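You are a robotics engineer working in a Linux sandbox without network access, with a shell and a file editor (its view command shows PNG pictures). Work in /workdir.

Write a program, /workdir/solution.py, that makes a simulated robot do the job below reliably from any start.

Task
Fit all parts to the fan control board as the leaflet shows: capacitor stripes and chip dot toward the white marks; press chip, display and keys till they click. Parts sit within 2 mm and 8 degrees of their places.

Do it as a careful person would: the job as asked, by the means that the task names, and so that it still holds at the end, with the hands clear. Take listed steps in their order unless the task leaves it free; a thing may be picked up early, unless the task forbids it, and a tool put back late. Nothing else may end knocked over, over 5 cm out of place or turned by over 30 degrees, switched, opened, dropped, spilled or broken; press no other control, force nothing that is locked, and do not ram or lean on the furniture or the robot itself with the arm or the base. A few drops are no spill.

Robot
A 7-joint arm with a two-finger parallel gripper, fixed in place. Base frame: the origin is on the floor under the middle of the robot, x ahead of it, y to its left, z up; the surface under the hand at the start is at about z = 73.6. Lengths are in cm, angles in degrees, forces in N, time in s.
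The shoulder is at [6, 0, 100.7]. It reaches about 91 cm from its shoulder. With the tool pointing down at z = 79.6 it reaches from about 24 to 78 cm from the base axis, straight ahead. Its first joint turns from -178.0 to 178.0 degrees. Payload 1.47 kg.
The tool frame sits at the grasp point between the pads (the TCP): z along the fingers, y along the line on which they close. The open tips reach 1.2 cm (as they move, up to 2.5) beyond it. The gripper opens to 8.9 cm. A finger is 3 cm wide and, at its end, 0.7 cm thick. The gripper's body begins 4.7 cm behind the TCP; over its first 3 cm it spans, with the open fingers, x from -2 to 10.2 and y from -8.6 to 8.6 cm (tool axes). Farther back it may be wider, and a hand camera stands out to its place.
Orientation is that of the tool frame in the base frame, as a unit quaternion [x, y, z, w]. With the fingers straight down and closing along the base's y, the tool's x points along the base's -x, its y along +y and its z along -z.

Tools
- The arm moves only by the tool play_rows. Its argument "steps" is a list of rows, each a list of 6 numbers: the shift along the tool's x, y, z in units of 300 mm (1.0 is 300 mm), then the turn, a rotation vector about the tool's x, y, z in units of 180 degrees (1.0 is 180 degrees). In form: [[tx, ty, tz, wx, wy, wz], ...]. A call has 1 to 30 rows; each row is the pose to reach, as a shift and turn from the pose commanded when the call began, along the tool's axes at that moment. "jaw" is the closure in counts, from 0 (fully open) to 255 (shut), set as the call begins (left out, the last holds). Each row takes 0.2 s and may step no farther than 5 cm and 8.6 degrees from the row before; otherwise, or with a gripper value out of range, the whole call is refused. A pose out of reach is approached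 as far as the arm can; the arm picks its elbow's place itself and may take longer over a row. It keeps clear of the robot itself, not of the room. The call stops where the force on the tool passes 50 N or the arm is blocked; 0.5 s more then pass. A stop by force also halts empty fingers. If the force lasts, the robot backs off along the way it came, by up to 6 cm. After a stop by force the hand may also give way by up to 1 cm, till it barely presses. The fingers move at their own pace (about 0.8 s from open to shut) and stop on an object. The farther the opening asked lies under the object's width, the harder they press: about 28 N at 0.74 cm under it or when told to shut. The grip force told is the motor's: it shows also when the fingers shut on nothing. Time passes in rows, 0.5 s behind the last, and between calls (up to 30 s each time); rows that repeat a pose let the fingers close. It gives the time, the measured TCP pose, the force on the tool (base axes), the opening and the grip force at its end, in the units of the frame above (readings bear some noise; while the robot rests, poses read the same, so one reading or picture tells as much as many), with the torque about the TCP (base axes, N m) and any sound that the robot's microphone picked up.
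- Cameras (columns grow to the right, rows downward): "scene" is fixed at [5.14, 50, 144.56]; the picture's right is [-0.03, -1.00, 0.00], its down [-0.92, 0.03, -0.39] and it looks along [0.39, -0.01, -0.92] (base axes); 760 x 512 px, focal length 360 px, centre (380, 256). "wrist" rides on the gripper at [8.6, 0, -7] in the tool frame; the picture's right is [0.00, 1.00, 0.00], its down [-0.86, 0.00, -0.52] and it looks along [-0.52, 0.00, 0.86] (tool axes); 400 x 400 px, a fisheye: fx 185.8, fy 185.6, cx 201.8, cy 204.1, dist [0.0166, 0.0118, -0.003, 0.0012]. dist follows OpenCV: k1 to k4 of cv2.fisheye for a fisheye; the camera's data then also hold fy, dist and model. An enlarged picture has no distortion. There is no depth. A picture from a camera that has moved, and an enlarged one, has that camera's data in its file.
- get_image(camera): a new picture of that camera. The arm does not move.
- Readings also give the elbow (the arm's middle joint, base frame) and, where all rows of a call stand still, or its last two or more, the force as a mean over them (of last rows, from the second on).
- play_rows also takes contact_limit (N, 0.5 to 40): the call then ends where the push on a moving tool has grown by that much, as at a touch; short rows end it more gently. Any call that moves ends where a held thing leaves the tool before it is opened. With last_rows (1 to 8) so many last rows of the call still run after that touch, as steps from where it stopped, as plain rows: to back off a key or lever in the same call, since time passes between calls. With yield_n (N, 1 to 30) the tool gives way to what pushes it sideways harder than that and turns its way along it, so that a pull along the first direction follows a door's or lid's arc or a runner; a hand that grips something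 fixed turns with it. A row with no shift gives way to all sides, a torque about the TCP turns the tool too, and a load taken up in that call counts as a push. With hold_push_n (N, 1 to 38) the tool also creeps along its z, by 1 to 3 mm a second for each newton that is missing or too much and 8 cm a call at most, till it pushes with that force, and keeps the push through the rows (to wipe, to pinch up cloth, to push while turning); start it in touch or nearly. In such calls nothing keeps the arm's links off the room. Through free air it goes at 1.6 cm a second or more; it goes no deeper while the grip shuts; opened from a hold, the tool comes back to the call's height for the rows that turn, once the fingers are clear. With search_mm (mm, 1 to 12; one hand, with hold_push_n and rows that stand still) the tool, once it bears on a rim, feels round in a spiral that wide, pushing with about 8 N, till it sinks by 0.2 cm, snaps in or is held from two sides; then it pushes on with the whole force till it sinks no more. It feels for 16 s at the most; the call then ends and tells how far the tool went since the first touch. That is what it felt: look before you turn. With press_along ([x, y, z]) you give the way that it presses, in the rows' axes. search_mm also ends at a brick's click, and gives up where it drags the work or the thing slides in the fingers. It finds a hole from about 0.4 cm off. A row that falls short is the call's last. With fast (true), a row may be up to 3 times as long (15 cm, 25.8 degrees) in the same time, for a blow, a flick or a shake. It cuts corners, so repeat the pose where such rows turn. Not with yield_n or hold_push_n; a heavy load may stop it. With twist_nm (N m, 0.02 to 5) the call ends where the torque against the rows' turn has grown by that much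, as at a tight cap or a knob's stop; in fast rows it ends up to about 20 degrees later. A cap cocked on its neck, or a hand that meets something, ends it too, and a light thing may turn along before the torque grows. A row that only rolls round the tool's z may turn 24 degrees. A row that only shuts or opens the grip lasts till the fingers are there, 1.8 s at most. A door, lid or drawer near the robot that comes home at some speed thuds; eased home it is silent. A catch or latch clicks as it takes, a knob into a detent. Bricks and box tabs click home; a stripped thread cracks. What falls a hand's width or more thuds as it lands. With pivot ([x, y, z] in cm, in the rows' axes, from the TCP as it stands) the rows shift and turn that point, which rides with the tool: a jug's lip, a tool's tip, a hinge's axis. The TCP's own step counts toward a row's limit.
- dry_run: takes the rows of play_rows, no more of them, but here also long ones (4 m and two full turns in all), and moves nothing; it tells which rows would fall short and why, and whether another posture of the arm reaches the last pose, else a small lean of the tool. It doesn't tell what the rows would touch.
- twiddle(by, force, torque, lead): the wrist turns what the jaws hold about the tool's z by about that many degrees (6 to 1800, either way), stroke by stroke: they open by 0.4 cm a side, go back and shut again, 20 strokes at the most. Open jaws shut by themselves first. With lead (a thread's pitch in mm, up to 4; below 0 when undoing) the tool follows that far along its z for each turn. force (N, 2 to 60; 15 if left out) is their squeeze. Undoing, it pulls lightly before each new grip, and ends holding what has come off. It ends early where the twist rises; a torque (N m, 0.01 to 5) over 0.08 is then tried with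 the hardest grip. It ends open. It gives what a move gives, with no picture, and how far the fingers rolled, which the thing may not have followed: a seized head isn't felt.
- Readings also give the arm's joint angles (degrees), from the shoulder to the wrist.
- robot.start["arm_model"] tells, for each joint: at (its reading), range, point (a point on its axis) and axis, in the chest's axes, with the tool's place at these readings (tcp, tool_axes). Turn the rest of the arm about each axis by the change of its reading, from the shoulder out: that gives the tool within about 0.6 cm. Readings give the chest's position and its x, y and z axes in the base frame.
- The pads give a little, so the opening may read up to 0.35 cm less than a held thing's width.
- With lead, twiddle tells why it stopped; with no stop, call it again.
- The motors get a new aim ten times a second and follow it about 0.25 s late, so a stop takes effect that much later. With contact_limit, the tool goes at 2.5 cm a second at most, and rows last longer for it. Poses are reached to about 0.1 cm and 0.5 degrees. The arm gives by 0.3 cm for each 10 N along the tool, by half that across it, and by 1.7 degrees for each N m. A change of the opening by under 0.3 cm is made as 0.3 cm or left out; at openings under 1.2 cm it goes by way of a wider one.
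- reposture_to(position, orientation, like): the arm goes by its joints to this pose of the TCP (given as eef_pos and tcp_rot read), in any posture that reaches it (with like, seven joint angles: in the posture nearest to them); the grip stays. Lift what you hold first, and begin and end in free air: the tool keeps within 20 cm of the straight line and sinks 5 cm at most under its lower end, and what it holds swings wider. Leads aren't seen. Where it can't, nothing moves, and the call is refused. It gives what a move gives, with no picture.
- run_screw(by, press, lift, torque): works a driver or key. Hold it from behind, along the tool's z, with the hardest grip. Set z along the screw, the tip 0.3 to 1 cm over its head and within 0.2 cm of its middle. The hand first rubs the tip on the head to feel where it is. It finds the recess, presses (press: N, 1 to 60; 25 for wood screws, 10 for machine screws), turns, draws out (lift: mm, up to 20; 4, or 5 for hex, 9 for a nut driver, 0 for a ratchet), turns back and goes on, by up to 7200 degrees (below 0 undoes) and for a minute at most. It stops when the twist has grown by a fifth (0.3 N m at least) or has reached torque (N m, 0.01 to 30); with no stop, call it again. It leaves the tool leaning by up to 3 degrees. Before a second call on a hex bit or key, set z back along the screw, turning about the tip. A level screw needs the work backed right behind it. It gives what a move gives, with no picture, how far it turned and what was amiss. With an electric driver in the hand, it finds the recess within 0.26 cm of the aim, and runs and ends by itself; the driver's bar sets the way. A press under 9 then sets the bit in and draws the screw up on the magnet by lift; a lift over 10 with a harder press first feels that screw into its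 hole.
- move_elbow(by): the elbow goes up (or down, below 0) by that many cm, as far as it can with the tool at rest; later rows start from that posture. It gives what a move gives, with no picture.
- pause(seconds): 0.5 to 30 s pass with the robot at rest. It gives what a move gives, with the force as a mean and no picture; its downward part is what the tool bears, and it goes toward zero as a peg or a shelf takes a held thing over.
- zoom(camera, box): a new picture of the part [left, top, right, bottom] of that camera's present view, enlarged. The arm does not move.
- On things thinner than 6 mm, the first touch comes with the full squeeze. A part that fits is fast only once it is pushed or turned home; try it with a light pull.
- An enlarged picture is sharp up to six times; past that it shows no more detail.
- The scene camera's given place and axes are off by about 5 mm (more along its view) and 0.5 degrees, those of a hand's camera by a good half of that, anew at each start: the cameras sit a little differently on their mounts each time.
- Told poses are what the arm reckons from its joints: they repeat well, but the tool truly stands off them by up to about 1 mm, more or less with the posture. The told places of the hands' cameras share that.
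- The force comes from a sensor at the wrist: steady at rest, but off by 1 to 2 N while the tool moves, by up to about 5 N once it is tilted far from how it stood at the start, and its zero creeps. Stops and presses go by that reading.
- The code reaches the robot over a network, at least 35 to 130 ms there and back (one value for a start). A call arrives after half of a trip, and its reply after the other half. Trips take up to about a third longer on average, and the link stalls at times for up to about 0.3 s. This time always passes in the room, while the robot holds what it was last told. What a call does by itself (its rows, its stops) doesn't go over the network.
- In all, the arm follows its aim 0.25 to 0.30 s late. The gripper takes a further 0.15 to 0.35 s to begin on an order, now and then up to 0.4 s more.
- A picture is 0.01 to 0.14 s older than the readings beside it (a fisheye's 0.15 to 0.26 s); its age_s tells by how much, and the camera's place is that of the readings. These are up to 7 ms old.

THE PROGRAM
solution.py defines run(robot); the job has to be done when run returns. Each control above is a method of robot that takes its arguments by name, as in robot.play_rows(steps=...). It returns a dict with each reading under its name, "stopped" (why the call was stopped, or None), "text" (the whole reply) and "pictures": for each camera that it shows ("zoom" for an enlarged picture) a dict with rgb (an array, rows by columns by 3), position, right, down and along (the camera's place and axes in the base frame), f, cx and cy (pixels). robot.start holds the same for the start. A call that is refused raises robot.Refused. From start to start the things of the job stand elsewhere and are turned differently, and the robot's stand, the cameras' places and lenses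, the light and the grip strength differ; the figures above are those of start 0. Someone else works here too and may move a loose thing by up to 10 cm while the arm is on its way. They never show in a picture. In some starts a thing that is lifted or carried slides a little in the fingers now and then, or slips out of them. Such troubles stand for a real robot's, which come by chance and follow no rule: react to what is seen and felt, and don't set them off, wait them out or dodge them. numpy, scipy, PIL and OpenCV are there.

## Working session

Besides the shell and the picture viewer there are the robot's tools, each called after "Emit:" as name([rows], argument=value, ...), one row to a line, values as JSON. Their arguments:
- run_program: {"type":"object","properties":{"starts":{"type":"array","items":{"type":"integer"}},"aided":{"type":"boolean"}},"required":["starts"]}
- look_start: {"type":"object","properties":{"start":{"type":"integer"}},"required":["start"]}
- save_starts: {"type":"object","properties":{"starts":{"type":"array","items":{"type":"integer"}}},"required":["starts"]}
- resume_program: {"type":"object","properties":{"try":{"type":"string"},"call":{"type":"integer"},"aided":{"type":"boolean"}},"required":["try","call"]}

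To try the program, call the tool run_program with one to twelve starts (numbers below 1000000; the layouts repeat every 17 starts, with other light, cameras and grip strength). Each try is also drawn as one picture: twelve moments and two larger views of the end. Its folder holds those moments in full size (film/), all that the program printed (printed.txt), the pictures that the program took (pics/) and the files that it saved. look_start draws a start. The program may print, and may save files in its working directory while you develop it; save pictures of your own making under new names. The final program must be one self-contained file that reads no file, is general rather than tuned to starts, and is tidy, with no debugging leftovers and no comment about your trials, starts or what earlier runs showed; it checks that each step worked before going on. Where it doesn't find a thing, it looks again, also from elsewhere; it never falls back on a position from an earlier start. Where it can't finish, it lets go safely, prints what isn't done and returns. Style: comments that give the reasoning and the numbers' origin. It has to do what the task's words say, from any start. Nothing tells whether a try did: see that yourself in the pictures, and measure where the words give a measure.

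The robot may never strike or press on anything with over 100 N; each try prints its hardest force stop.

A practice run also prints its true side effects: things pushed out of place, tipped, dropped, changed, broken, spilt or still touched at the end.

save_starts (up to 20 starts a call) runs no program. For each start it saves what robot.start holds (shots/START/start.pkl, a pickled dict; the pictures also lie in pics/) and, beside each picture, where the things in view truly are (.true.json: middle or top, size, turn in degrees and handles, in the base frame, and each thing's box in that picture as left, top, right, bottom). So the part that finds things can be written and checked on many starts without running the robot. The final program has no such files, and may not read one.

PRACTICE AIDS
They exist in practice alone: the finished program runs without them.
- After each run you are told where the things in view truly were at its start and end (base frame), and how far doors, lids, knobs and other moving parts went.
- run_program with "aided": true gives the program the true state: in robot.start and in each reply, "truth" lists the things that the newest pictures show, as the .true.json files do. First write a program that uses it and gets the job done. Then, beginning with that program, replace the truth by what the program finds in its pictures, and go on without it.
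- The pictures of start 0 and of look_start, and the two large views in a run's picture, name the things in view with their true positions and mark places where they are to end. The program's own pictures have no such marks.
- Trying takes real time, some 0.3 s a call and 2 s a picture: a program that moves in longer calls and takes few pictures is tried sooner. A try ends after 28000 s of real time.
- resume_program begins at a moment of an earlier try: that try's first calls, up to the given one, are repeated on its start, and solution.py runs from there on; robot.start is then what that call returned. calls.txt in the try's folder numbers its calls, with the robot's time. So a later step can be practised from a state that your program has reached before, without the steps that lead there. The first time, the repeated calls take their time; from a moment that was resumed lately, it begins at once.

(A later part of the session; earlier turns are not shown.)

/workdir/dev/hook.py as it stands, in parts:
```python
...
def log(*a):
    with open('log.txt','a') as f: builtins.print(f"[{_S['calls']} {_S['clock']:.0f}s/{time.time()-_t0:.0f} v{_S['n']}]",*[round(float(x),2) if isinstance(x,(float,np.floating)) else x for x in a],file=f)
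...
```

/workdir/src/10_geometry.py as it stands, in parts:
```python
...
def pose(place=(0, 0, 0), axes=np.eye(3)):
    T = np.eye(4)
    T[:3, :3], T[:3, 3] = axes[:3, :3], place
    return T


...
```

Emit:
run_program(starts=[18,12,14,4], aided=true)

```text
start 18: the program ran to its end; ended at 2636 s after 1869 calls; force stops 0; side effects: none; picture: runs/021_start18/film.png
truly, at the start (base frame, cm): fan control board middle [35.9, 45.8, 76.9], turned -45.0 degrees; round buzzer middle [25.9, 76.7, 75.6], turned 140.0 degrees; terminal strip middle [10.7, 65.9, 76.8], turned -43.0 degrees; blue relay middle [14.3, 69.8, 76.8], turned -43.0 degrees; blue relay middle [18.2, 66.2, 76.8], turned -43.0 degrees; blue relay middle [22.1, 62.6, 76.8], turned -43.0 degrees; small purple capacitor middle [56.7, 30.6, 77.0], turned 137.0 degrees; small purple capacitor middle [60.6, 27.0, 77.0], turned -43.0 degrees; tall brown capacitor middle [33.7, 30.9, 75.7], turned -14.0 degrees; tall brown capacitor middle [52.8, 34.2, 77.3], turned 137.0 degrees; yellow filter capacitor middle [-2.0, 62.2, 75.4], turned 1.0 degrees; copper choke middle [31.9, 65.8, 75.6], turned -131.0 degrees; finned board cooler middle [26.9, 25.2, 75.7], turned 154.0 degrees; grey motor capacitor middle [49.6, 48.3, 75.6], turned -113.0 degrees; small transformer middle [4.3, 70.7, 76.5], turned 164.0 degrees; long chip middle [18.5, 58.6, 76.3], turned -43.0 degrees
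truly, at the end (base frame, cm): fan control board middle [36.1, 45.9, 76.9], turned -45.0 degrees; round buzzer middle [32.8, 44.1, 78.4], turned -45.0 degrees; terminal strip middle [31.3, 55.7, 78.6], turned 135.0 degrees; blue relay middle [33.8, 48.2, 78.6], turned -44.0 degrees; blue relay middle [31.3, 50.6, 78.6], turned -45.0 degrees; blue relay middle [28.8, 53.1, 78.6], turned -45.0 degrees; small purple capacitor middle [43.4, 38.8, 78.8], turned -45.0 degrees; small purple capacitor middle [41.2, 40.9, 78.8], turned -44.0 degrees; tall brown capacitor middle [36.2, 45.5, 79.1], turned -45.0 degrees; tall brown capacitor middle [38.7, 43.1, 79.1], turned -45.0 degrees; yellow filter capacitor middle [34.1, 52.9, 78.8], turned 136.0 degrees; copper choke middle [36.7, 50.4, 78.8], turned 135.0 degrees; finned board cooler middle [42.8, 44.4, 79.1], turned -45.0 degrees; grey motor capacitor middle [45.9, 41.3, 79.0], turned 136.0 degrees; small transformer middle [39.6, 47.5, 79.2], turned -44.0 degrees; long chip middle [29.7, 47.1, 78.6], turned -45.0 degrees
cooler: after pressing, its top is +0.42 cm off
cooler: after pressing, its top is +0.44 cm off
All parts are fitted.

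start 12: the program ran to its end; ended at 3680 s after 3035 calls; force stops 0; side effects: none; picture: runs/021_start12/film.png
truly, at the start (base frame, cm): fan control board middle [52.6, 8.4, 76.2], turned -96.0 degrees; round buzzer middle [56.6, 43.3, 75.9], turned 112.0 degrees; terminal strip middle [45.9, 39.7, 76.1], turned -87.0 degrees; blue relay middle [51.3, 39.9, 76.1], turned -87.0 degrees; blue relay middle [51.6, 34.7, 76.1], turned -87.0 degrees; blue relay middle [51.9, 29.4, 76.1], turned -87.0 degrees; small purple capacitor middle [54.2, -17.7, 76.3], turned 93.0 degrees; small purple capacitor middle [54.5, -23.0, 76.3], turned -87.0 degrees; tall brown capacitor middle [54.9, -30.6, 75.0], turned -28.0 degrees; tall brown capacitor middle [54.0, -12.4, 76.6], turned 93.0 degrees; yellow filter capacitor middle [57.3, 29.0, 76.4], turned 25.0 degrees; copper choke middle [51.6, 48.0, 75.0], turned 86.0 degrees; finned board cooler middle [70.8, -21.1, 75.0], turned -28.0 degrees; grey motor capacitor middle [45.9, -32.1, 74.9], turned 148.0 degrees; small transformer middle [64.0, 39.5, 75.8], turned -152.0 degrees; long chip middle [46.5, 29.1, 75.6], turned -87.0 degrees
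truly, at the end (base frame, cm): fan control board middle [49.8, 9.5, 76.2], turned -95.0 degrees; terminal strip middle [54.3, 19.5, 77.9], turned 85.0 degrees; blue relay middle [42.1, 59.8, 76.9], turned 2.0 degrees; small purple capacitor middle [49.2, 2.5, 78.1], turned -95.0 degrees; small purple capacitor middle [48.9, -0.6, 78.1], turned -93.0 degrees; tall brown capacitor middle [49.6, 9.3, 78.4], turned -95.0 degrees; tall brown capacitor middle [49.3, 5.8, 78.4], turned -95.0 degrees; copper choke middle [53.2, 64.9, 75.0], turned -97.0 degrees; finned board cooler middle [52.9, 3.5, 78.4], turned 85.0 degrees; grey motor capacitor middle [52.6, -0.9, 78.3], turned 85.0 degrees; small transformer middle [53.3, 8.0, 78.5], turned -95.0 degrees; two-digit display middle [47.1, 20.1, 78.1], turned -95.0 degrees; red key cap middle [46.0, 7.6, 78.4], turned -61.0 degrees; cream key cap middle [45.6, 2.1, 78.4], turned -175.0 degrees; cream key cap middle [45.3, -0.6, 78.4], turned 132.0 degrees; cream key cap middle [45.8, 4.8, 78.4], turned 2.0 degrees
Looking around: the board is not where it was seen
chip: stopped on the way down (stopped in row 1: the held thing left the tool; the commanded pose is now the measured one)
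buzzer: the robot finds no way there
buzzer: it is not where it was seen
buzzer: it is not where it was seen
buzzer: it is not where it was seen
buzzer: it is not where it was seen
buzzer: it is not where it was seen
relay: it is not where it was seen
relay: it is not where it was seen
relay: it is not where it was seen
relay: the robot finds no way there
relay: the robot finds no way there
relay: the robot finds no way there
relay: the robot finds no way there
relay: the robot finds no way there
relay: the robot finds no way there
relay: the robot finds no way there
relay: the robot finds no way there
relay: the robot finds no way there
relay: the robot finds no way there
relay: the robot finds no way there
relay: the robot finds no way there
relay: the robot finds no way there
relay: the robot finds no way there
relay: the robot finds no way there
choke: it is not where it was seen
choke: it is not where it was seen
choke: the robot finds no way there
choke: the robot finds no way there
choke: the robot finds no way there
choke: the robot finds no way there
yellow capacitor: it is not where it was seen
yellow capacitor: the robot finds no way there
yellow capacitor: the robot finds no way there
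yellow capacitor: the robot finds no way there
yellow capacitor: the robot finds no way there
yellow capacitor: the robot finds no way there
Not fitted: chip, buzzer, relay, relay, relay, choke, yellow capacitor

start 14: the program ran to its end; ended at 2008 s after 1542 calls; force stops 0; side effects: none; picture: runs/021_start14/film.png
truly, at the start (base frame, cm): fan control board middle [44.4, 9.7, 76.5], turned 2.0 degrees; round buzzer middle [52.2, 49.5, 75.3], turned -141.0 degrees; terminal strip middle [45.6, 39.1, 76.4], turned -91.0 degrees; blue relay middle [51.0, 39.1, 76.5], turned -91.0 degrees; blue relay middle [50.9, 33.8, 76.5], turned -91.0 degrees; blue relay middle [50.9, 28.5, 76.5], turned -91.0 degrees; small purple capacitor middle [50.2, -18.6, 76.7], turned 89.0 degrees; small purple capacitor middle [50.1, -23.9, 76.7], turned -91.0 degrees; tall brown capacitor middle [36.5, -30.9, 75.3], turned 20.0 degrees; tall brown capacitor middle [50.3, -13.3, 77.0], turned 89.0 degrees; yellow filter capacitor middle [35.9, 29.5, 75.2], turned -90.0 degrees; copper choke middle [47.1, 45.3, 75.3], turned 84.0 degrees; finned board cooler middle [30.4, -24.0, 75.3], turned 178.0 degrees; grey motor capacitor middle [45.5, -7.8, 75.2], turned 160.0 degrees; small transformer middle [34.3, 47.0, 76.2], turned -63.0 degrees; long chip middle [45.5, 28.5, 76.0], turned -91.0 degrees
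truly, at the end (base frame, cm): fan control board middle [37.2, 13.5, 76.5], turned 2.0 degrees; round buzzer middle [36.2, 9.8, 78.1], turned -175.0 degrees; terminal strip middle [26.8, 16.7, 78.2], turned 2.0 degrees; blue relay middle [34.0, 13.3, 78.3], turned 2.0 degrees; blue relay middle [30.5, 13.2, 78.3], turned 2.0 degrees; blue relay middle [27.0, 13.1, 78.3], turned 2.0 degrees; small purple capacitor middle [47.5, 13.9, 78.5], turned 2.0 degrees; small purple capacitor middle [44.3, 13.7, 78.5], turned 1.0 degrees; tall brown capacitor middle [41.1, 13.4, 78.8], turned 1.0 degrees; tall brown capacitor middle [37.6, 13.3, 78.8], turned 3.0 degrees; yellow filter capacitor middle [30.8, 16.8, 78.4], turned 2.0 degrees; copper choke middle [34.4, 17.0, 78.4], turned -175.0 degrees; finned board cooler middle [42.9, 17.3, 78.7], turned -178.0 degrees; small transformer middle [38.4, 17.1, 78.9], turned 2.0 degrees; long chip middle [32.0, 9.7, 78.3], turned 2.0 degrees; two-digit display middle [27.1, 9.5, 78.5], turned 2.0 degrees
Looking around: the board is not where it was seen
brown capacitor: held like this, it cannot reach its seat
grey capacitor: stopped on the way (the held thing left the tool; the commanded pose is now the measured one)
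grey capacitor: the robot finds no way there
grey capacitor: the robot finds no way there
grey capacitor: the robot finds no way there
grey capacitor: the robot finds no way there
grey capacitor: the robot finds no way there
Not fitted: grey capacitor

start 4: the program ran to its end; ended at 3136 s after 2278 calls; force stops 0; side effects: none; picture: runs/021_start4/film.png
truly, at the start (base frame, cm): fan control board middle [43.6, 29.4, 76.1], turned 60.0 degrees; round buzzer middle [34.7, 65.7, 74.8], turned -73.0 degrees; terminal strip middle [45.8, 61.2, 76.0], turned -95.0 degrees; blue relay middle [51.2, 60.7, 76.0], turned -95.0 degrees; blue relay middle [50.8, 55.4, 76.0], turned -95.0 degrees; blue relay middle [50.3, 50.2, 76.0], turned -95.0 degrees; small purple capacitor middle [46.2, 3.2, 76.3], turned 85.0 degrees; small purple capacitor middle [45.8, -2.0, 76.3], turned -95.0 degrees; tall brown capacitor middle [73.8, 4.0, 74.9], turned -124.0 degrees; tall brown capacitor middle [46.7, 8.5, 76.6], turned 85.0 degrees; yellow filter capacitor middle [56.7, 64.9, 75.3], turned -169.0 degrees; copper choke middle [53.1, 68.9, 74.9], turned -125.0 degrees; finned board cooler middle [27.0, 27.0, 74.9], turned 121.0 degrees; grey motor capacitor middle [47.6, -13.2, 74.8], turned -171.0 degrees; small transformer middle [37.3, 74.8, 75.8], turned 70.0 degrees; long chip middle [44.9, 50.6, 75.6], turned -95.0 degrees
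truly, at the end (base frame, cm): fan control board middle [43.8, 29.9, 76.1], turned 60.0 degrees; round buzzer middle [46.3, 27.1, 77.7], turned 60.0 degrees; terminal strip middle [35.5, 22.8, 77.8], turned -120.0 degrees; blue relay middle [38.6, 21.0, 77.8], turned 60.0 degrees; blue relay middle [42.1, 27.0, 77.8], turned 60.0 degrees; blue relay middle [40.4, 24.0, 77.8], turned 60.0 degrees; small purple capacitor middle [48.9, 38.7, 78.1], turned 60.0 degrees; small purple capacitor middle [47.4, 36.0, 78.1], turned 60.0 degrees; tall brown capacitor middle [41.8, 32.1, 78.1], turned 176.0 degrees; tall brown capacitor middle [45.9, 33.1, 78.4], turned 58.0 degrees; yellow filter capacitor middle [37.5, 26.3, 78.0], turned -120.0 degrees; copper choke middle [39.3, 29.4, 78.0], turned 59.0 degrees; finned board cooler middle [43.6, 36.7, 78.3], turned -121.0 degrees; grey motor capacitor middle [45.8, 40.5, 78.3], turned -120.0 degrees; small transformer middle [37.8, 75.0, 75.8], turned 70.0 degrees; long chip middle [44.2, 23.4, 77.9], turned 60.0 degrees
relay: it is not where it was seen
relay: it is not where it was seen
choke: held like this, it cannot reach its seat
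choke: held like this, it cannot reach its seat
choke: it does not stand in its seat
choke: held like this, it cannot reach its seat
choke: held like this, it cannot reach its seat
transformer: the board's holes are not in sight
transformer: the board's holes are not in sight
transformer: the board's holes are not in sight
transformer: the board's holes are not in sight
transformer: the board's holes are not in sight
transformer: the board's holes are not in sight
brown capacitor: the board's holes are not in sight
brown capacitor: the board's holes are not in sight
brown capacitor: the board's holes are not in sight
brown capacitor: the board's holes are not in sight
brown capacitor: the board's holes are not in sight
brown capacitor: the board's holes are not in sight
Not fitted: brown capacitor, transformer
```

```bash
cd /workdir; for s in 18 12 14 4; do tail -1 runs/021_start$s/log.txt; done; cut -c1-100 /tmp/top.txt | head -6; grep REFUSED runs/021_start12/log.txt | sed -E 's/^\[([0-9]+)[^]]*\]/\1/; s/REFUSED reposture_to//; s/  +/ /g' | awk 'NR<=10' | cut -c1-220; grep REFUSED runs/021_start14/log.txt | sed -E 's/^\[([0-9]+)[^]]*\]/\1/; s/REFUSED reposture_to//; s/  +/ /g' | awk 'NR<=8' | cut -c1-220; grep -c REFUSED runs/02*/log.txt
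```

```text
[1867 2636s/5603 v447] end
[2662 3680s/4835 v671] end
[1457 2008s/3638 v333] end
[2270 3135s/5369 v594] end
  PID USER      PR  NI    VIRT    RES    SHR S  %CPU  %MEM     TIME+ COMMAND
  444 root      20   0   35020  19148   5560 S   5.0   0.5   1:31.18 python3.13
 6404 agent     20   0   19332  15736   8760 S   5.0   0.4   0:00.76 python3.13
    1 root      10 -10   71400  18112  10044 S   0.0   0.4   1:10.20 process_a+
    2 root      20   0       0      0      0 S   0.0   0.0   0:00.00 kthreadd
    3 root      20   0       0      0      0 S   0.0   0.0   0:00.00 pool_work+
574 it found no way there; nothing moved [ 39.42 34.11 0.02 110.71 -87.89 -19.84 62.55] [41.86 49.57 81.97]
575 it found no way there; nothing moved [ 39.42 34.11 0.02 110.71 -87.89 -19.84 62.55] [41.86 49.57 81.97]
1279 it found no way there; nothing moved [-25.87 -46.45 -15.46 148.6 -19.86 44.83 15.2 ] [ 32.87 -26.87 107.6 ]
1280 it found no way there; nothing moved [-25.87 -46.45 -15.46 148.6 -19.86 44.83 15.2 ] [ 32.87 -26.87 107.6 ]
1281 it found no way there; nothing moved [-25.87 -46.45 -15.46 148.6 -19.86 44.83 15.2 ] [ 32.87 -26.87 107.6 ]
1282 it found no way there; nothing moved [-25.87 -46.45 -15.46 148.6 -19.86 44.83 15.2 ] [ 32.87 -26.87 107.6 ]
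1283 it found no way there; nothing moved [-25.87 -46.45 -15.46 148.6 -19.86 44.83 15.2 ] [ 32.87 -26.87 107.6 ]
1284 it found no way there; nothing moved [-25.87 -46.45 -15.46 148.6 -19.86 44.83 15.2 ] [ 32.87 -26.87 107.6 ]
1285 it found no way there; nothing moved [-25.87 -46.45 -15.46 148.6 -19.86 44.83 15.2 ] [ 32.87 -26.87 107.6 ]
1286 it found no way there; nothing moved [-25.87 -46.45 -15.46 148.6 -19.86 44.83 15.2 ] [ 32.87 -26.87 107.6 ]
843 it found no way there; nothing moved [ 13.38 -27.43 0.01 167.82 51.57 28.85 87.35] [36.73 11.53 86.14]
843 it found no way there; nothing moved [ 1.29 -6.72 -0.99 165.36 55.04 -14.63 42.38] [ 42.77 -10.9 83.72]
845 it found no way there; nothing moved [ 13.38 -27.43 0.01 167.82 51.57 28.85 87.35] [36.73 11.53 86.14]
855 it found no way there; nothing moved [-11.23 14.36 -1.55 162.38 58.99 -57.95 -3. ] [ 35.64 -28.69 88.28]
855 it found no way there; nothing moved [ -0.52 -8.37 0.28 164.89 53.6 -12.63 44.1 ] [ 43.53 -10.48 84.62]
857 it found no way there; nothing moved [-11.23 14.36 -1.55 162.38 58.99 -57.95 -3. ] [ 35.64 -28.69 88.28]
888 it found no way there; nothing moved [-81.11 25.21 -0. 157.22 -54.67 -56.37 -2.35] [ 31.73 -33.94 82.51]
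997 it found no way there; nothing moved [ 36.49 5.65 0.15 129.47 -26.05 66.24 -37.4 ] [41.01 15.38 86.21]
runs/020_start1/log.txt:7
runs/020_start2/log.txt:5
runs/021_start12/log.txt:373
runs/021_start14/log.txt:85
runs/021_start18/log.txt:2
runs/021_start4/log.txt:8
```

```bash
cd /workdir && cat > dev/lg.sh <<'E'
#!/bin/bash
# lg.sh RUN fromcall tocall [pattern] [width]
awk -v a=$2 -v b=$3 '{n=substr($1,2)+0} n>=a&&n<=b' /workdir/runs/$1/log.txt | grep -v -e POSTURE | grep -E "${4:-.}" | sed -E 's/ [0-9]+s\/[0-9]+ / /; s/; the commanded pose.*//; s/stopped in row [0-9]+: //; s/reposture_to it found no way there; nothing moved//; s/  +/ /g; s/\[ /[/g; s/ \]/]/g; s/(^|[^0-9])0\./\1./g; s/([0-9][0-9]\.[0-9])[0-9]/\1/g; s/ capacitor//' | cut -c2-${5:-130}
E
dev/lg.sh 021_start12 0 1300 'PRINT|=====|plan|survey|heard|id.*chip|board F' 120 | cut -d' ' -f1,3- | head -75
```

```text
17 board False [. . .] .0
17 PRINT Looking around: the board is not where it was seen
107 survey 24 patches 0 things
107 ===== display (-10.3, -3.6, .58)
183 id [79, 81, 84, 85, 86, 87] [53.8 -9.45 74.1] .3 chip False T[-8.24 38.9 .91] tilt 0/180 yaw -90
253 id [108, 111, 113] [46.4 29.0 75.5] .67 chip True T[.08 -. .01] tilt 0/0 yaw 0
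336 plan r53 t0 -> seat c1.0 w1.9 lean0/0 tip[-. . .1] y[. 1. .]
376 play_rows heard snap stopped None
378 ===== chip (-5.4, -3.6, .5)
378 plan r50 t0 -> seat c3.2 w1.4 lean5/5 tip[-.6 . .3] y[. 1. .]
395 play_rows heard None stopped the held thing left the tool
395 PRINT chip: stopped on the way down (the held thing left the tool
406 id [158, 159, 160] [46.4 29.1 75.5] .18 chip False T[3.24 -10.4 1.5] tilt 180/90 yaw 147
468 survey 7 patches 18 things
478 id [199, 200, 201] [50.3 15.3 77.3] .5 chip False T[.02 -. .] tilt 180/180 yaw -180
487 id [199, 200, 201, 202, 203, 204] [50.3 15.3 77.3] .5 chip False T[-.01 -.01 .] tilt 180/180 yaw -180
487 plan r47 t180 -> t180 [42.3 50.8 74.6] c1.5 w4.0 lean0/0 tip[-.2 .6 .3] y[-.94 -.34 -.]
516 id [208, 209, 210] [42.3 50.8 74.1] .55 chip False T[.04 -.05 -.03] tilt 180/180 yaw -1
525 id [208, 209, 210, 211, 212, 213] [42.3 50.8 74.1] .58 chip False T[.04 -.07 -.01] tilt 180/180 yaw 0
525 plan r62 t180 -> t180 [42.3 50.8 74.6] c1.3 w3.7 lean0/0 tip[. .3 .4] y[1. . -.]
553 id [217, 218, 219] [42.3 50.8 74.1] .65 chip False T[.06 .02 .] tilt 180/180 yaw -0
562 id [217, 218, 219, 220, 221, 222] [42.3 50.8 74.1] .62 chip False T[.05 .03 -.] tilt 180/180 yaw -1
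562 plan r63 t180 -> t180 [42.3 50.8 74.6] c1.3 w3.7 lean0/0 tip[. .3 .4] y[-1. . .]
592 id [226, 227, 228] [42.2 50.8 74.1] .55 chip False T[.05 .02 .] tilt 180/180 yaw -1
601 id [226, 227, 228, 229, 230, 231] [42.2 50.8 74.1] .58 chip False T[-.02 .04 .02] tilt 180/180 yaw -0
601 plan r62 t180 -> t180 [42.3 50.8 74.6] c1.4 w3.7 lean0/0 tip[-. -.3 .3] y[-1. -. -.]
629 id [235, 236, 237] [42.3 50.7 74.1] .58 chip False T[.11 -.02 -.] tilt 180/180 yaw -180
638 id [235, 236, 237, 238, 239, 240] [42.3 50.7 74.1] .59 chip False T[.1 -.02 -.] tilt 180/180 yaw 180
638 plan r62 t180 -> t180 [42.3 50.8 74.6] c1.3 w3.7 lean0/0 tip[. .3 .4] y[-1. -. .]
666 id [244, 245, 246] [42.3 50.8 74.1] .62 chip False T[.05 .04 -.05] tilt 180/180 yaw 180
675 id [244, 245, 246, 247, 248, 249] [42.3 50.8 74.1] .6 chip False T[.07 .02 -.01] tilt 180/180 yaw -180
675 plan r62 t180 -> t90 [42.5 50.7 75.5] c8.4 w3.7 lean60/30 tip[. .3 -.9] y[-1. . -.]
705 id [253, 254, 255] [42.2 50.8 74.1] .65 chip False T[.93 -.35 .72] tilt 90/180 yaw 180
714 id [253, 254, 255, 256, 257, 258] [42.2 50.8 74.1] .61 chip False T[.96 -.39 .68] tilt 90/180 yaw 180
714 plan r62 t180 -> t90 [42.5 50.7 75.5] c8.3 w3.7 lean60/30 tip[. .3 -.9] y[-1. . -.]
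744 id [262, 263, 264] [42.3 50.8 74.1] .53 chip True T[.1 -.02 -.07] tilt 102/103 yaw 179
744 plan r62 t103 -> t90 [42.5 50.7 74.8] c1.0 w3.7 lean8/5 tip[. .4 .3] y[1. -. .]
772 id [268, 269, 270] [42.3 50.8 74.1] .66 chip False T[.02 .03 .02] tilt 180/180 yaw 179
781 id [268, 269, 270, 271, 272, 273] [42.3 50.8 74.1] .61 chip False T[.04 .02 .] tilt 180/180 yaw 179
781 plan r62 t180 -> t180 [42.3 50.8 74.6] c1.3 w3.7 lean0/0 tip[. -.3 .3] y[1. . -.]
809 id [277, 278, 279] [42.2 50.8 74.1] .64 chip False T[.48 -.32 .62] tilt 139/180 yaw -178
818 id [277, 278, 279, 280, 281, 282] [42.2 50.8 74.1] .6 chip False T[.54 -.36 .6] tilt 139/180 yaw -178
818 plan r62 t180 -> t180 [42.3 50.8 74.6] c1.3 w3.7 lean0/0 tip[. . .3] y[1. . -.]
846 id [286, 287, 288] [42.3 50.8 74.1] .64 chip False T[.43 -.43 .73] tilt 141/180 yaw 175
855 id [286, 287, 288, 289, 290, 291] [42.3 50.8 74.1] .62 chip False T[.42 -.42 .72] tilt 141/180 yaw 175
855 plan r63 t180 -> t180 [42.3 50.8 74.6] c1.4 w3.7 lean0/0 tip[. .3 .3] y[-1. . .]
883 id [295, 296, 297] [42.4 50.8 74.1] .59 chip False T[-.07 .2 .56] tilt 140/180 yaw -179
892 id [295, 296, 297, 298, 299, 300] [42.4 50.8 74.1] .59 chip False T[-.05 .17 .61] tilt 140/180 yaw -179
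892 plan r63 t180 -> t180 [42.3 50.8 74.6] c1.3 w3.7 lean0/0 tip[. -.3 .3] y[1. -. -.]
920 id [304, 305, 306] [42.3 50.8 74.1] .68 chip False T[.14 -.11 .61] tilt 140/180 yaw -179
929 id [304, 305, 306, 307, 308, 309] [42.3 50.8 74.1] .64 chip False T[.14 -.1 .6] tilt 140/180 yaw -179
929 plan r62 t180 -> t180 [42.3 50.8 74.6] c1.3 w3.7 lean0/0 tip[. . .3] y[-1. . .]
957 id [313, 314, 315] [42.3 50.8 74.1] .67 chip False T[.12 -.02 -.17] tilt 180/180 yaw 180
966 id [313, 314, 315, 316, 317, 318] [42.3 50.8 74.1] .64 chip False T[.12 -.02 .01] tilt 180/180 yaw 180
966 plan r63 t180 -> t180 [42.3 50.8 74.6] c1.4 w3.7 lean0/0 tip[. .3 .3] y[-1. . .]
994 id [322, 323, 324] [42.3 50.8 74.1] .66 chip False T[.04 .01 .49] tilt 139/180 yaw -2
1003 id [322, 323, 324, 325, 326, 327] [42.3 50.8 74.1] .62 chip False T[.08 .03 .61] tilt 139/180 yaw -2
1003 plan r62 t180 -> t180 [42.3 50.8 74.6] c1.3 w3.7 lean0/0 tip[. -.3 .3] y[-1. . .]
1022 ===== white key (5.1, -3.6, .4)
1031 id [331, 332, 333] [42.3 50.8 74.1] .65 chip False T[.09 -.03 .02] tilt 180/180 yaw 1
1040 id [331, 332, 333, 334, 335, 336] [42.3 50.8 74.1] .64 chip False T[.11 -.03 .02] tilt 180/180 yaw 0
1040 plan r49 t4 -> seat c1.4 w1.2 lean2/5 tip[. -. .3] y[-.5 -.87 -.]
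1078 play_rows heard snap stopped None
1080 ===== white key (7.8, -3.6, .4)
1080 plan r49 t0 -> seat c1.5 w1.2 lean0/0 tip[-. -. .2] y[.26 -.97 -.]
1118 play_rows heard snap stopped None
1120 ===== white key (10.5, -3.6, .4)
1120 plan r46 t0 -> seat c1.4 w1.2 lean0/0 tip[-. . .2] y[. -1. -.]
1158 play_rows heard snap stopped None
1160 ===== red key (2.2, -3.6, .4)
1160 plan r34 t4 -> seat c1.5 w1.5 lean1/5 tip[. -.3 .3] y[-1. -. -.]
1198 play_rows heard snap stopped None
1200 ===== terminal strip (-10.3, 3.6, 0)
1200 plan r56 t0 -> seat c.8 w1.2 lean0/0 tip[-. . .5] y[. -1. -.]
1242 ===== buzzer (-1.2, -3.6, 0)
```

View /workdir/runs/021_start12/film.png

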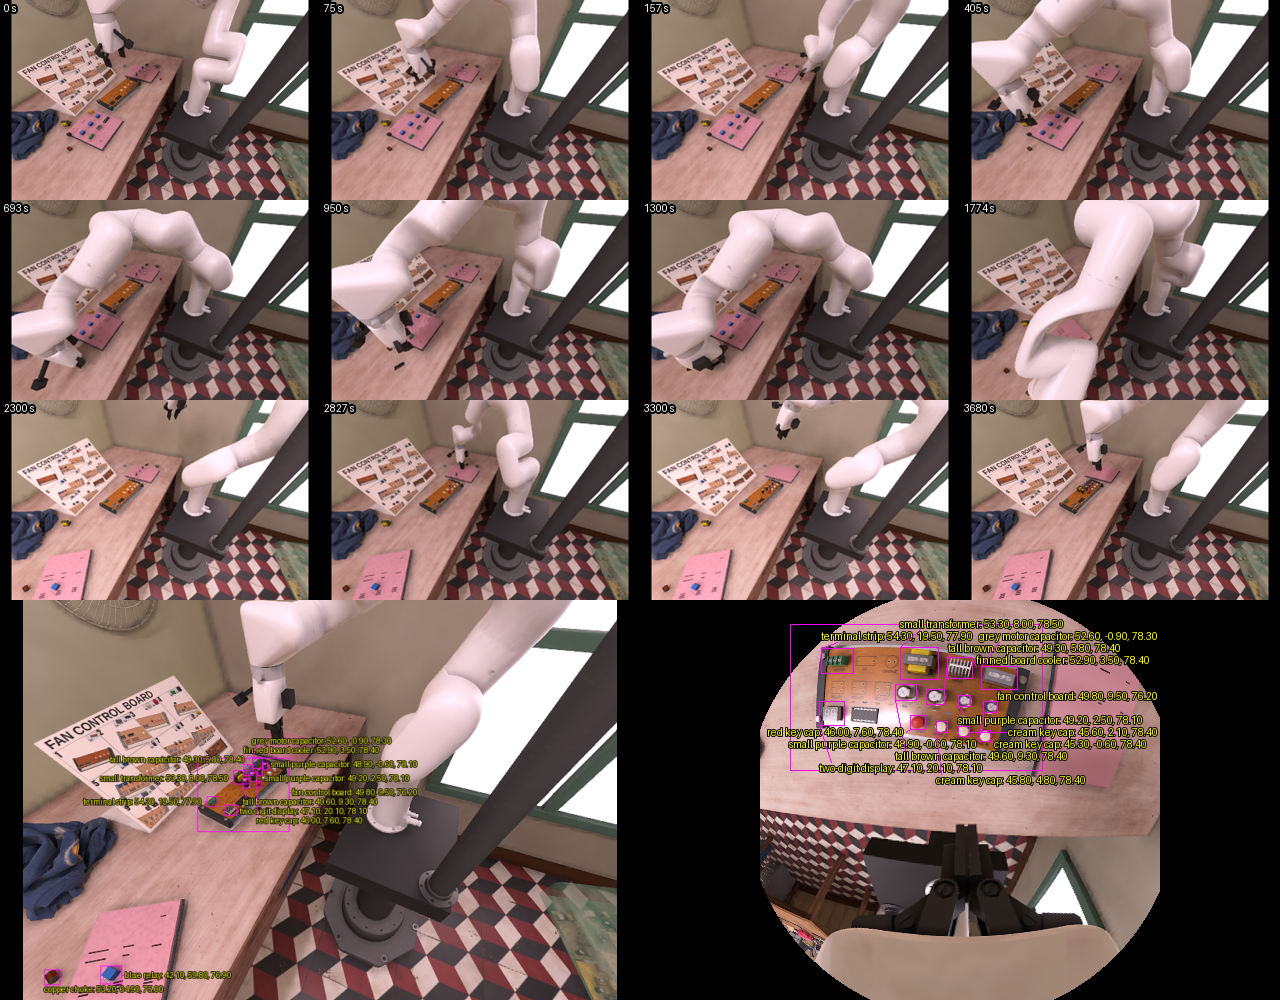

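```bash
cd /workdir && dev/lg.sh 021_start12 378 396 . 150; dev/lg.sh 021_start12 1242 1480 . 130 | awk '!/REFUSED/||!s[$4$5$6]++' | head -50; grep POSTURE runs/021_start12/log.txt | head -5
```

```text
378 v154] ===== chip (-5.4, -3.6, .5)
378 v154] plan r50 t0 -> seat c3.2 w1.4 lean5/5 tip[-.6 . .3] y[. 1. .]
382 v155] confirm [.05 .03 .] rate .76 T[.03 -.03 .] tilt 0/0 yaw -0
390 v156] load [.06 .02 .05] [-. -. .] w 1.44 20.8 sup .77 T[-.05 -.05 .08] tilt 5/0 yaw -0
393 v157] load [.01 .01 .01] [-. . -.] w 1.44 20.7 sup .8 T[-.02 -. .02] tilt 5/0 yaw -1
394 v158] board True [-.03 .03 -.] -.01
395 v158] play_rows heard None stopped the held thing left the tool
395 v158] PRINT chip: stopped on the way down (the held thing left the tool
1242 v372] ===== buzzer (-1.2, -3.6, 0)
1242 v372] plan r67 t6 -> t25 [34.4 50.3 74.6] c1.3 w1.6 lean2/20 tip[. . .3] y[1. -. .]
1246 v373] confirm [-.01 -.08 .] rate .66 T[.02 -.07 .02] tilt 7/6 yaw 105
1254 v374] load [.02 . -.02] [-. 10. -.] w 1.68 21.5 sup .83 T[-.03 .01 .13] tilt 1/4 yaw 111
1257 v375] load [.12 .03 -.06] [. 15. .] w 1.68 21.5 sup .88 T[-.19 -.07 .14] tilt 12/10 yaw 106
1270 v378] id [375, 376, 377] [34.3 50.5 74.1] .26 chip True T[8.5 1.19 -.09] tilt 179/90 yaw -153
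1279 v381] REFUSED [-25.8 -46.4 -15.4 148.6 -19.8 44.8 15.2] [32.8 -26.8 107.6]
1292 v381] PRINT buzzer: the robot finds no way there
1306 v386] board True [-.47 .17 -.] -4.2
1355 v419] survey 19 patches 9 things
1368 v425] id [419, 421, 423] [45.8 40.4 75.5] .72 relay True T[.01 . .02] tilt 2/0 yaw 1
1368 v425] id [420, 422, 424] [40.7 42.0 75.5] .75 relay True T[.08 .05 .] tilt 2/0 yaw -1
1377 v428] id [425, 426, 427] [35.6 43.6 75.5] .78 relay True T[.02 .03 .02] tilt 2/0 yaw -0
1387 v431] id [428, 429, 430] [48.5 46.6 74.9] .56 yellow True T[.05 .13 .18] tilt 2/5 yaw 0
1387 v431] id [428, 429, 430] [49.0 47.6 74.2] .35 chip False T[-7.43 5.37 .1] tilt 179/85 yaw 28
1396 v434] id [428, 429, 430, 431, 432, 433] [49.0 47.6 74.2] .21 chip False T[-7.53 5.1 -.13] tilt 179/90 yaw 28
1405 v437] id [434, 435, 436] [52.0 58. 74.1] .66 choke True T[.04 -.01 .12] tilt 90/90 yaw -1
1415 v440] id [437, 438, 439] [34.5 49.6 74.1] .66 buzzer True T[-.02 . .06] tilt 12/15 yaw -28
1415 v440] id [437, 438, 439] [34.5 49.6 74.1] .3 chip True T[9.73 5.06 .12] tilt 179/90 yaw -154
1424 v443] id [437, 438, 439, 440, 441, 442] [34.5 49.6 74.1] .69 buzzer True T[-. .02 .06] tilt 12/12 yaw -58
1424 v443] id [437, 438, 439, 440, 441, 442] [34.5 49.6 74.1] .68 buzzer True T[. .03 .06] tilt 12/12 yaw -58
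1424 v443] id [437, 438, 439, 440, 441, 442] [34.5 49.6 74.1] .73 buzzer True T[. .03 .06] tilt 12/12 yaw -49
1424 v443] id [437, 438, 439, 440, 441, 442] [34.5 49.6 74.1] .69 buzzer True T[.01 .03 .06] tilt 12/12 yaw -58
1424 v443] id [437, 438, 439, 440, 441, 442] [34.5 49.6 74.1] .62 buzzer True T[. .03 .06] tilt 12/11 yaw -58
1424 v443] id [437, 438, 439, 440, 441, 442] [34.5 49.6 74.1] .72 buzzer True T[. .02 .06] tilt 12/11 yaw -57
1424 v443] id [437, 438, 439, 440, 441, 442] [34.5 49.6 74.1] .67 buzzer True T[. .03 .06] tilt 12/11 yaw -56
1424 v443] id [437, 438, 439, 440, 441, 442] [34.5 49.6 74.1] .68 buzzer True T[. .03 .06] tilt 12/11 yaw -58
1424 v443] id [437, 438, 439, 440, 441, 442] [34.5 49.6 74.1] .28 chip True T[6.22 -1.5 -.52] tilt 179/90 yaw 116
1424 v443] plan r57 t15 -> t15 [31.6 60.4 76.5] c.8 w1.7 lean5/5 tip[.4 -.5 -1.4] y[.76 .65 -.01]
1428 v444] confirm [-.01 -.04 -.] rate .71 T[-.02 .04 .06] tilt 12/15 yaw -32
1436 v445] load [.12 .04 -.72] [-. 4. .] w 1.68 16.6 sup .87 T[.03 .05 .09] tilt 17/19 yaw -27
1439 v446] load [-.01 -.01 -.03] [-. -4. .] w 1.68 16.6 sup .85 T[-.04 .02 .04] tilt 9/11 yaw -28
1443 v446] plan r57 t12 -> t12 [31.4 60.3 76.4] c.8 w1.7 lean5/5 tip[-.1 -.6 -1.4] y[.98 -.17 .02]
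1447 v447] PRINT buzzer: it is not where it was seen
1449 v447] plan r57 t12 -> t12 [31.4 60.2 76.4] c.7 w1.7 lean10/10 tip[-.1 -.7 -1.2] y[.98 -.17 .02]
1453 v448] PRINT buzzer: it is not where it was seen
1455 v448] plan r57 t12 -> t12 [31.4 60.2 76.4] c.8 w1.7 lean10/10 tip[.1 -.7 -1.2] y[.98 .17 -.02]
1459 v449] PRINT buzzer: it is not where it was seen
1461 v449] plan r57 t12 -> t12 [31.6 60.1 76.4] c.7 w1.7 lean10/10 tip[-.1 -.7 -1.2] y[.98 -.17 .02]
1465 v450] PRINT buzzer: it is not where it was seen
1467 v450] plan r57 t11 -> t11 [31.5 60.1 76.4] c.7 w1.7 lean10/10 tip[-.2 -1. -1.2] y[-.98 .17 -.01]
1471 v451] PRINT buzzer: it is not where it was seen
1473 v451] ===== relay (-10.3, 0, 0)
1473 v451] plan r57 t0 -> seat c.9 w1.6 lean0/0 tip[-. . .5] y[. -1. -.]
1477 v452] PRINT relay: it is not where it was seen
[1369 1882s/2397 v425] POSTURE [ 54.17  -0.87   1.63 129.04   0.03  51.83  -0.05] [35.0, -1.1, 20.8, 129.2, 0.4, 51.6, -0.5]
```

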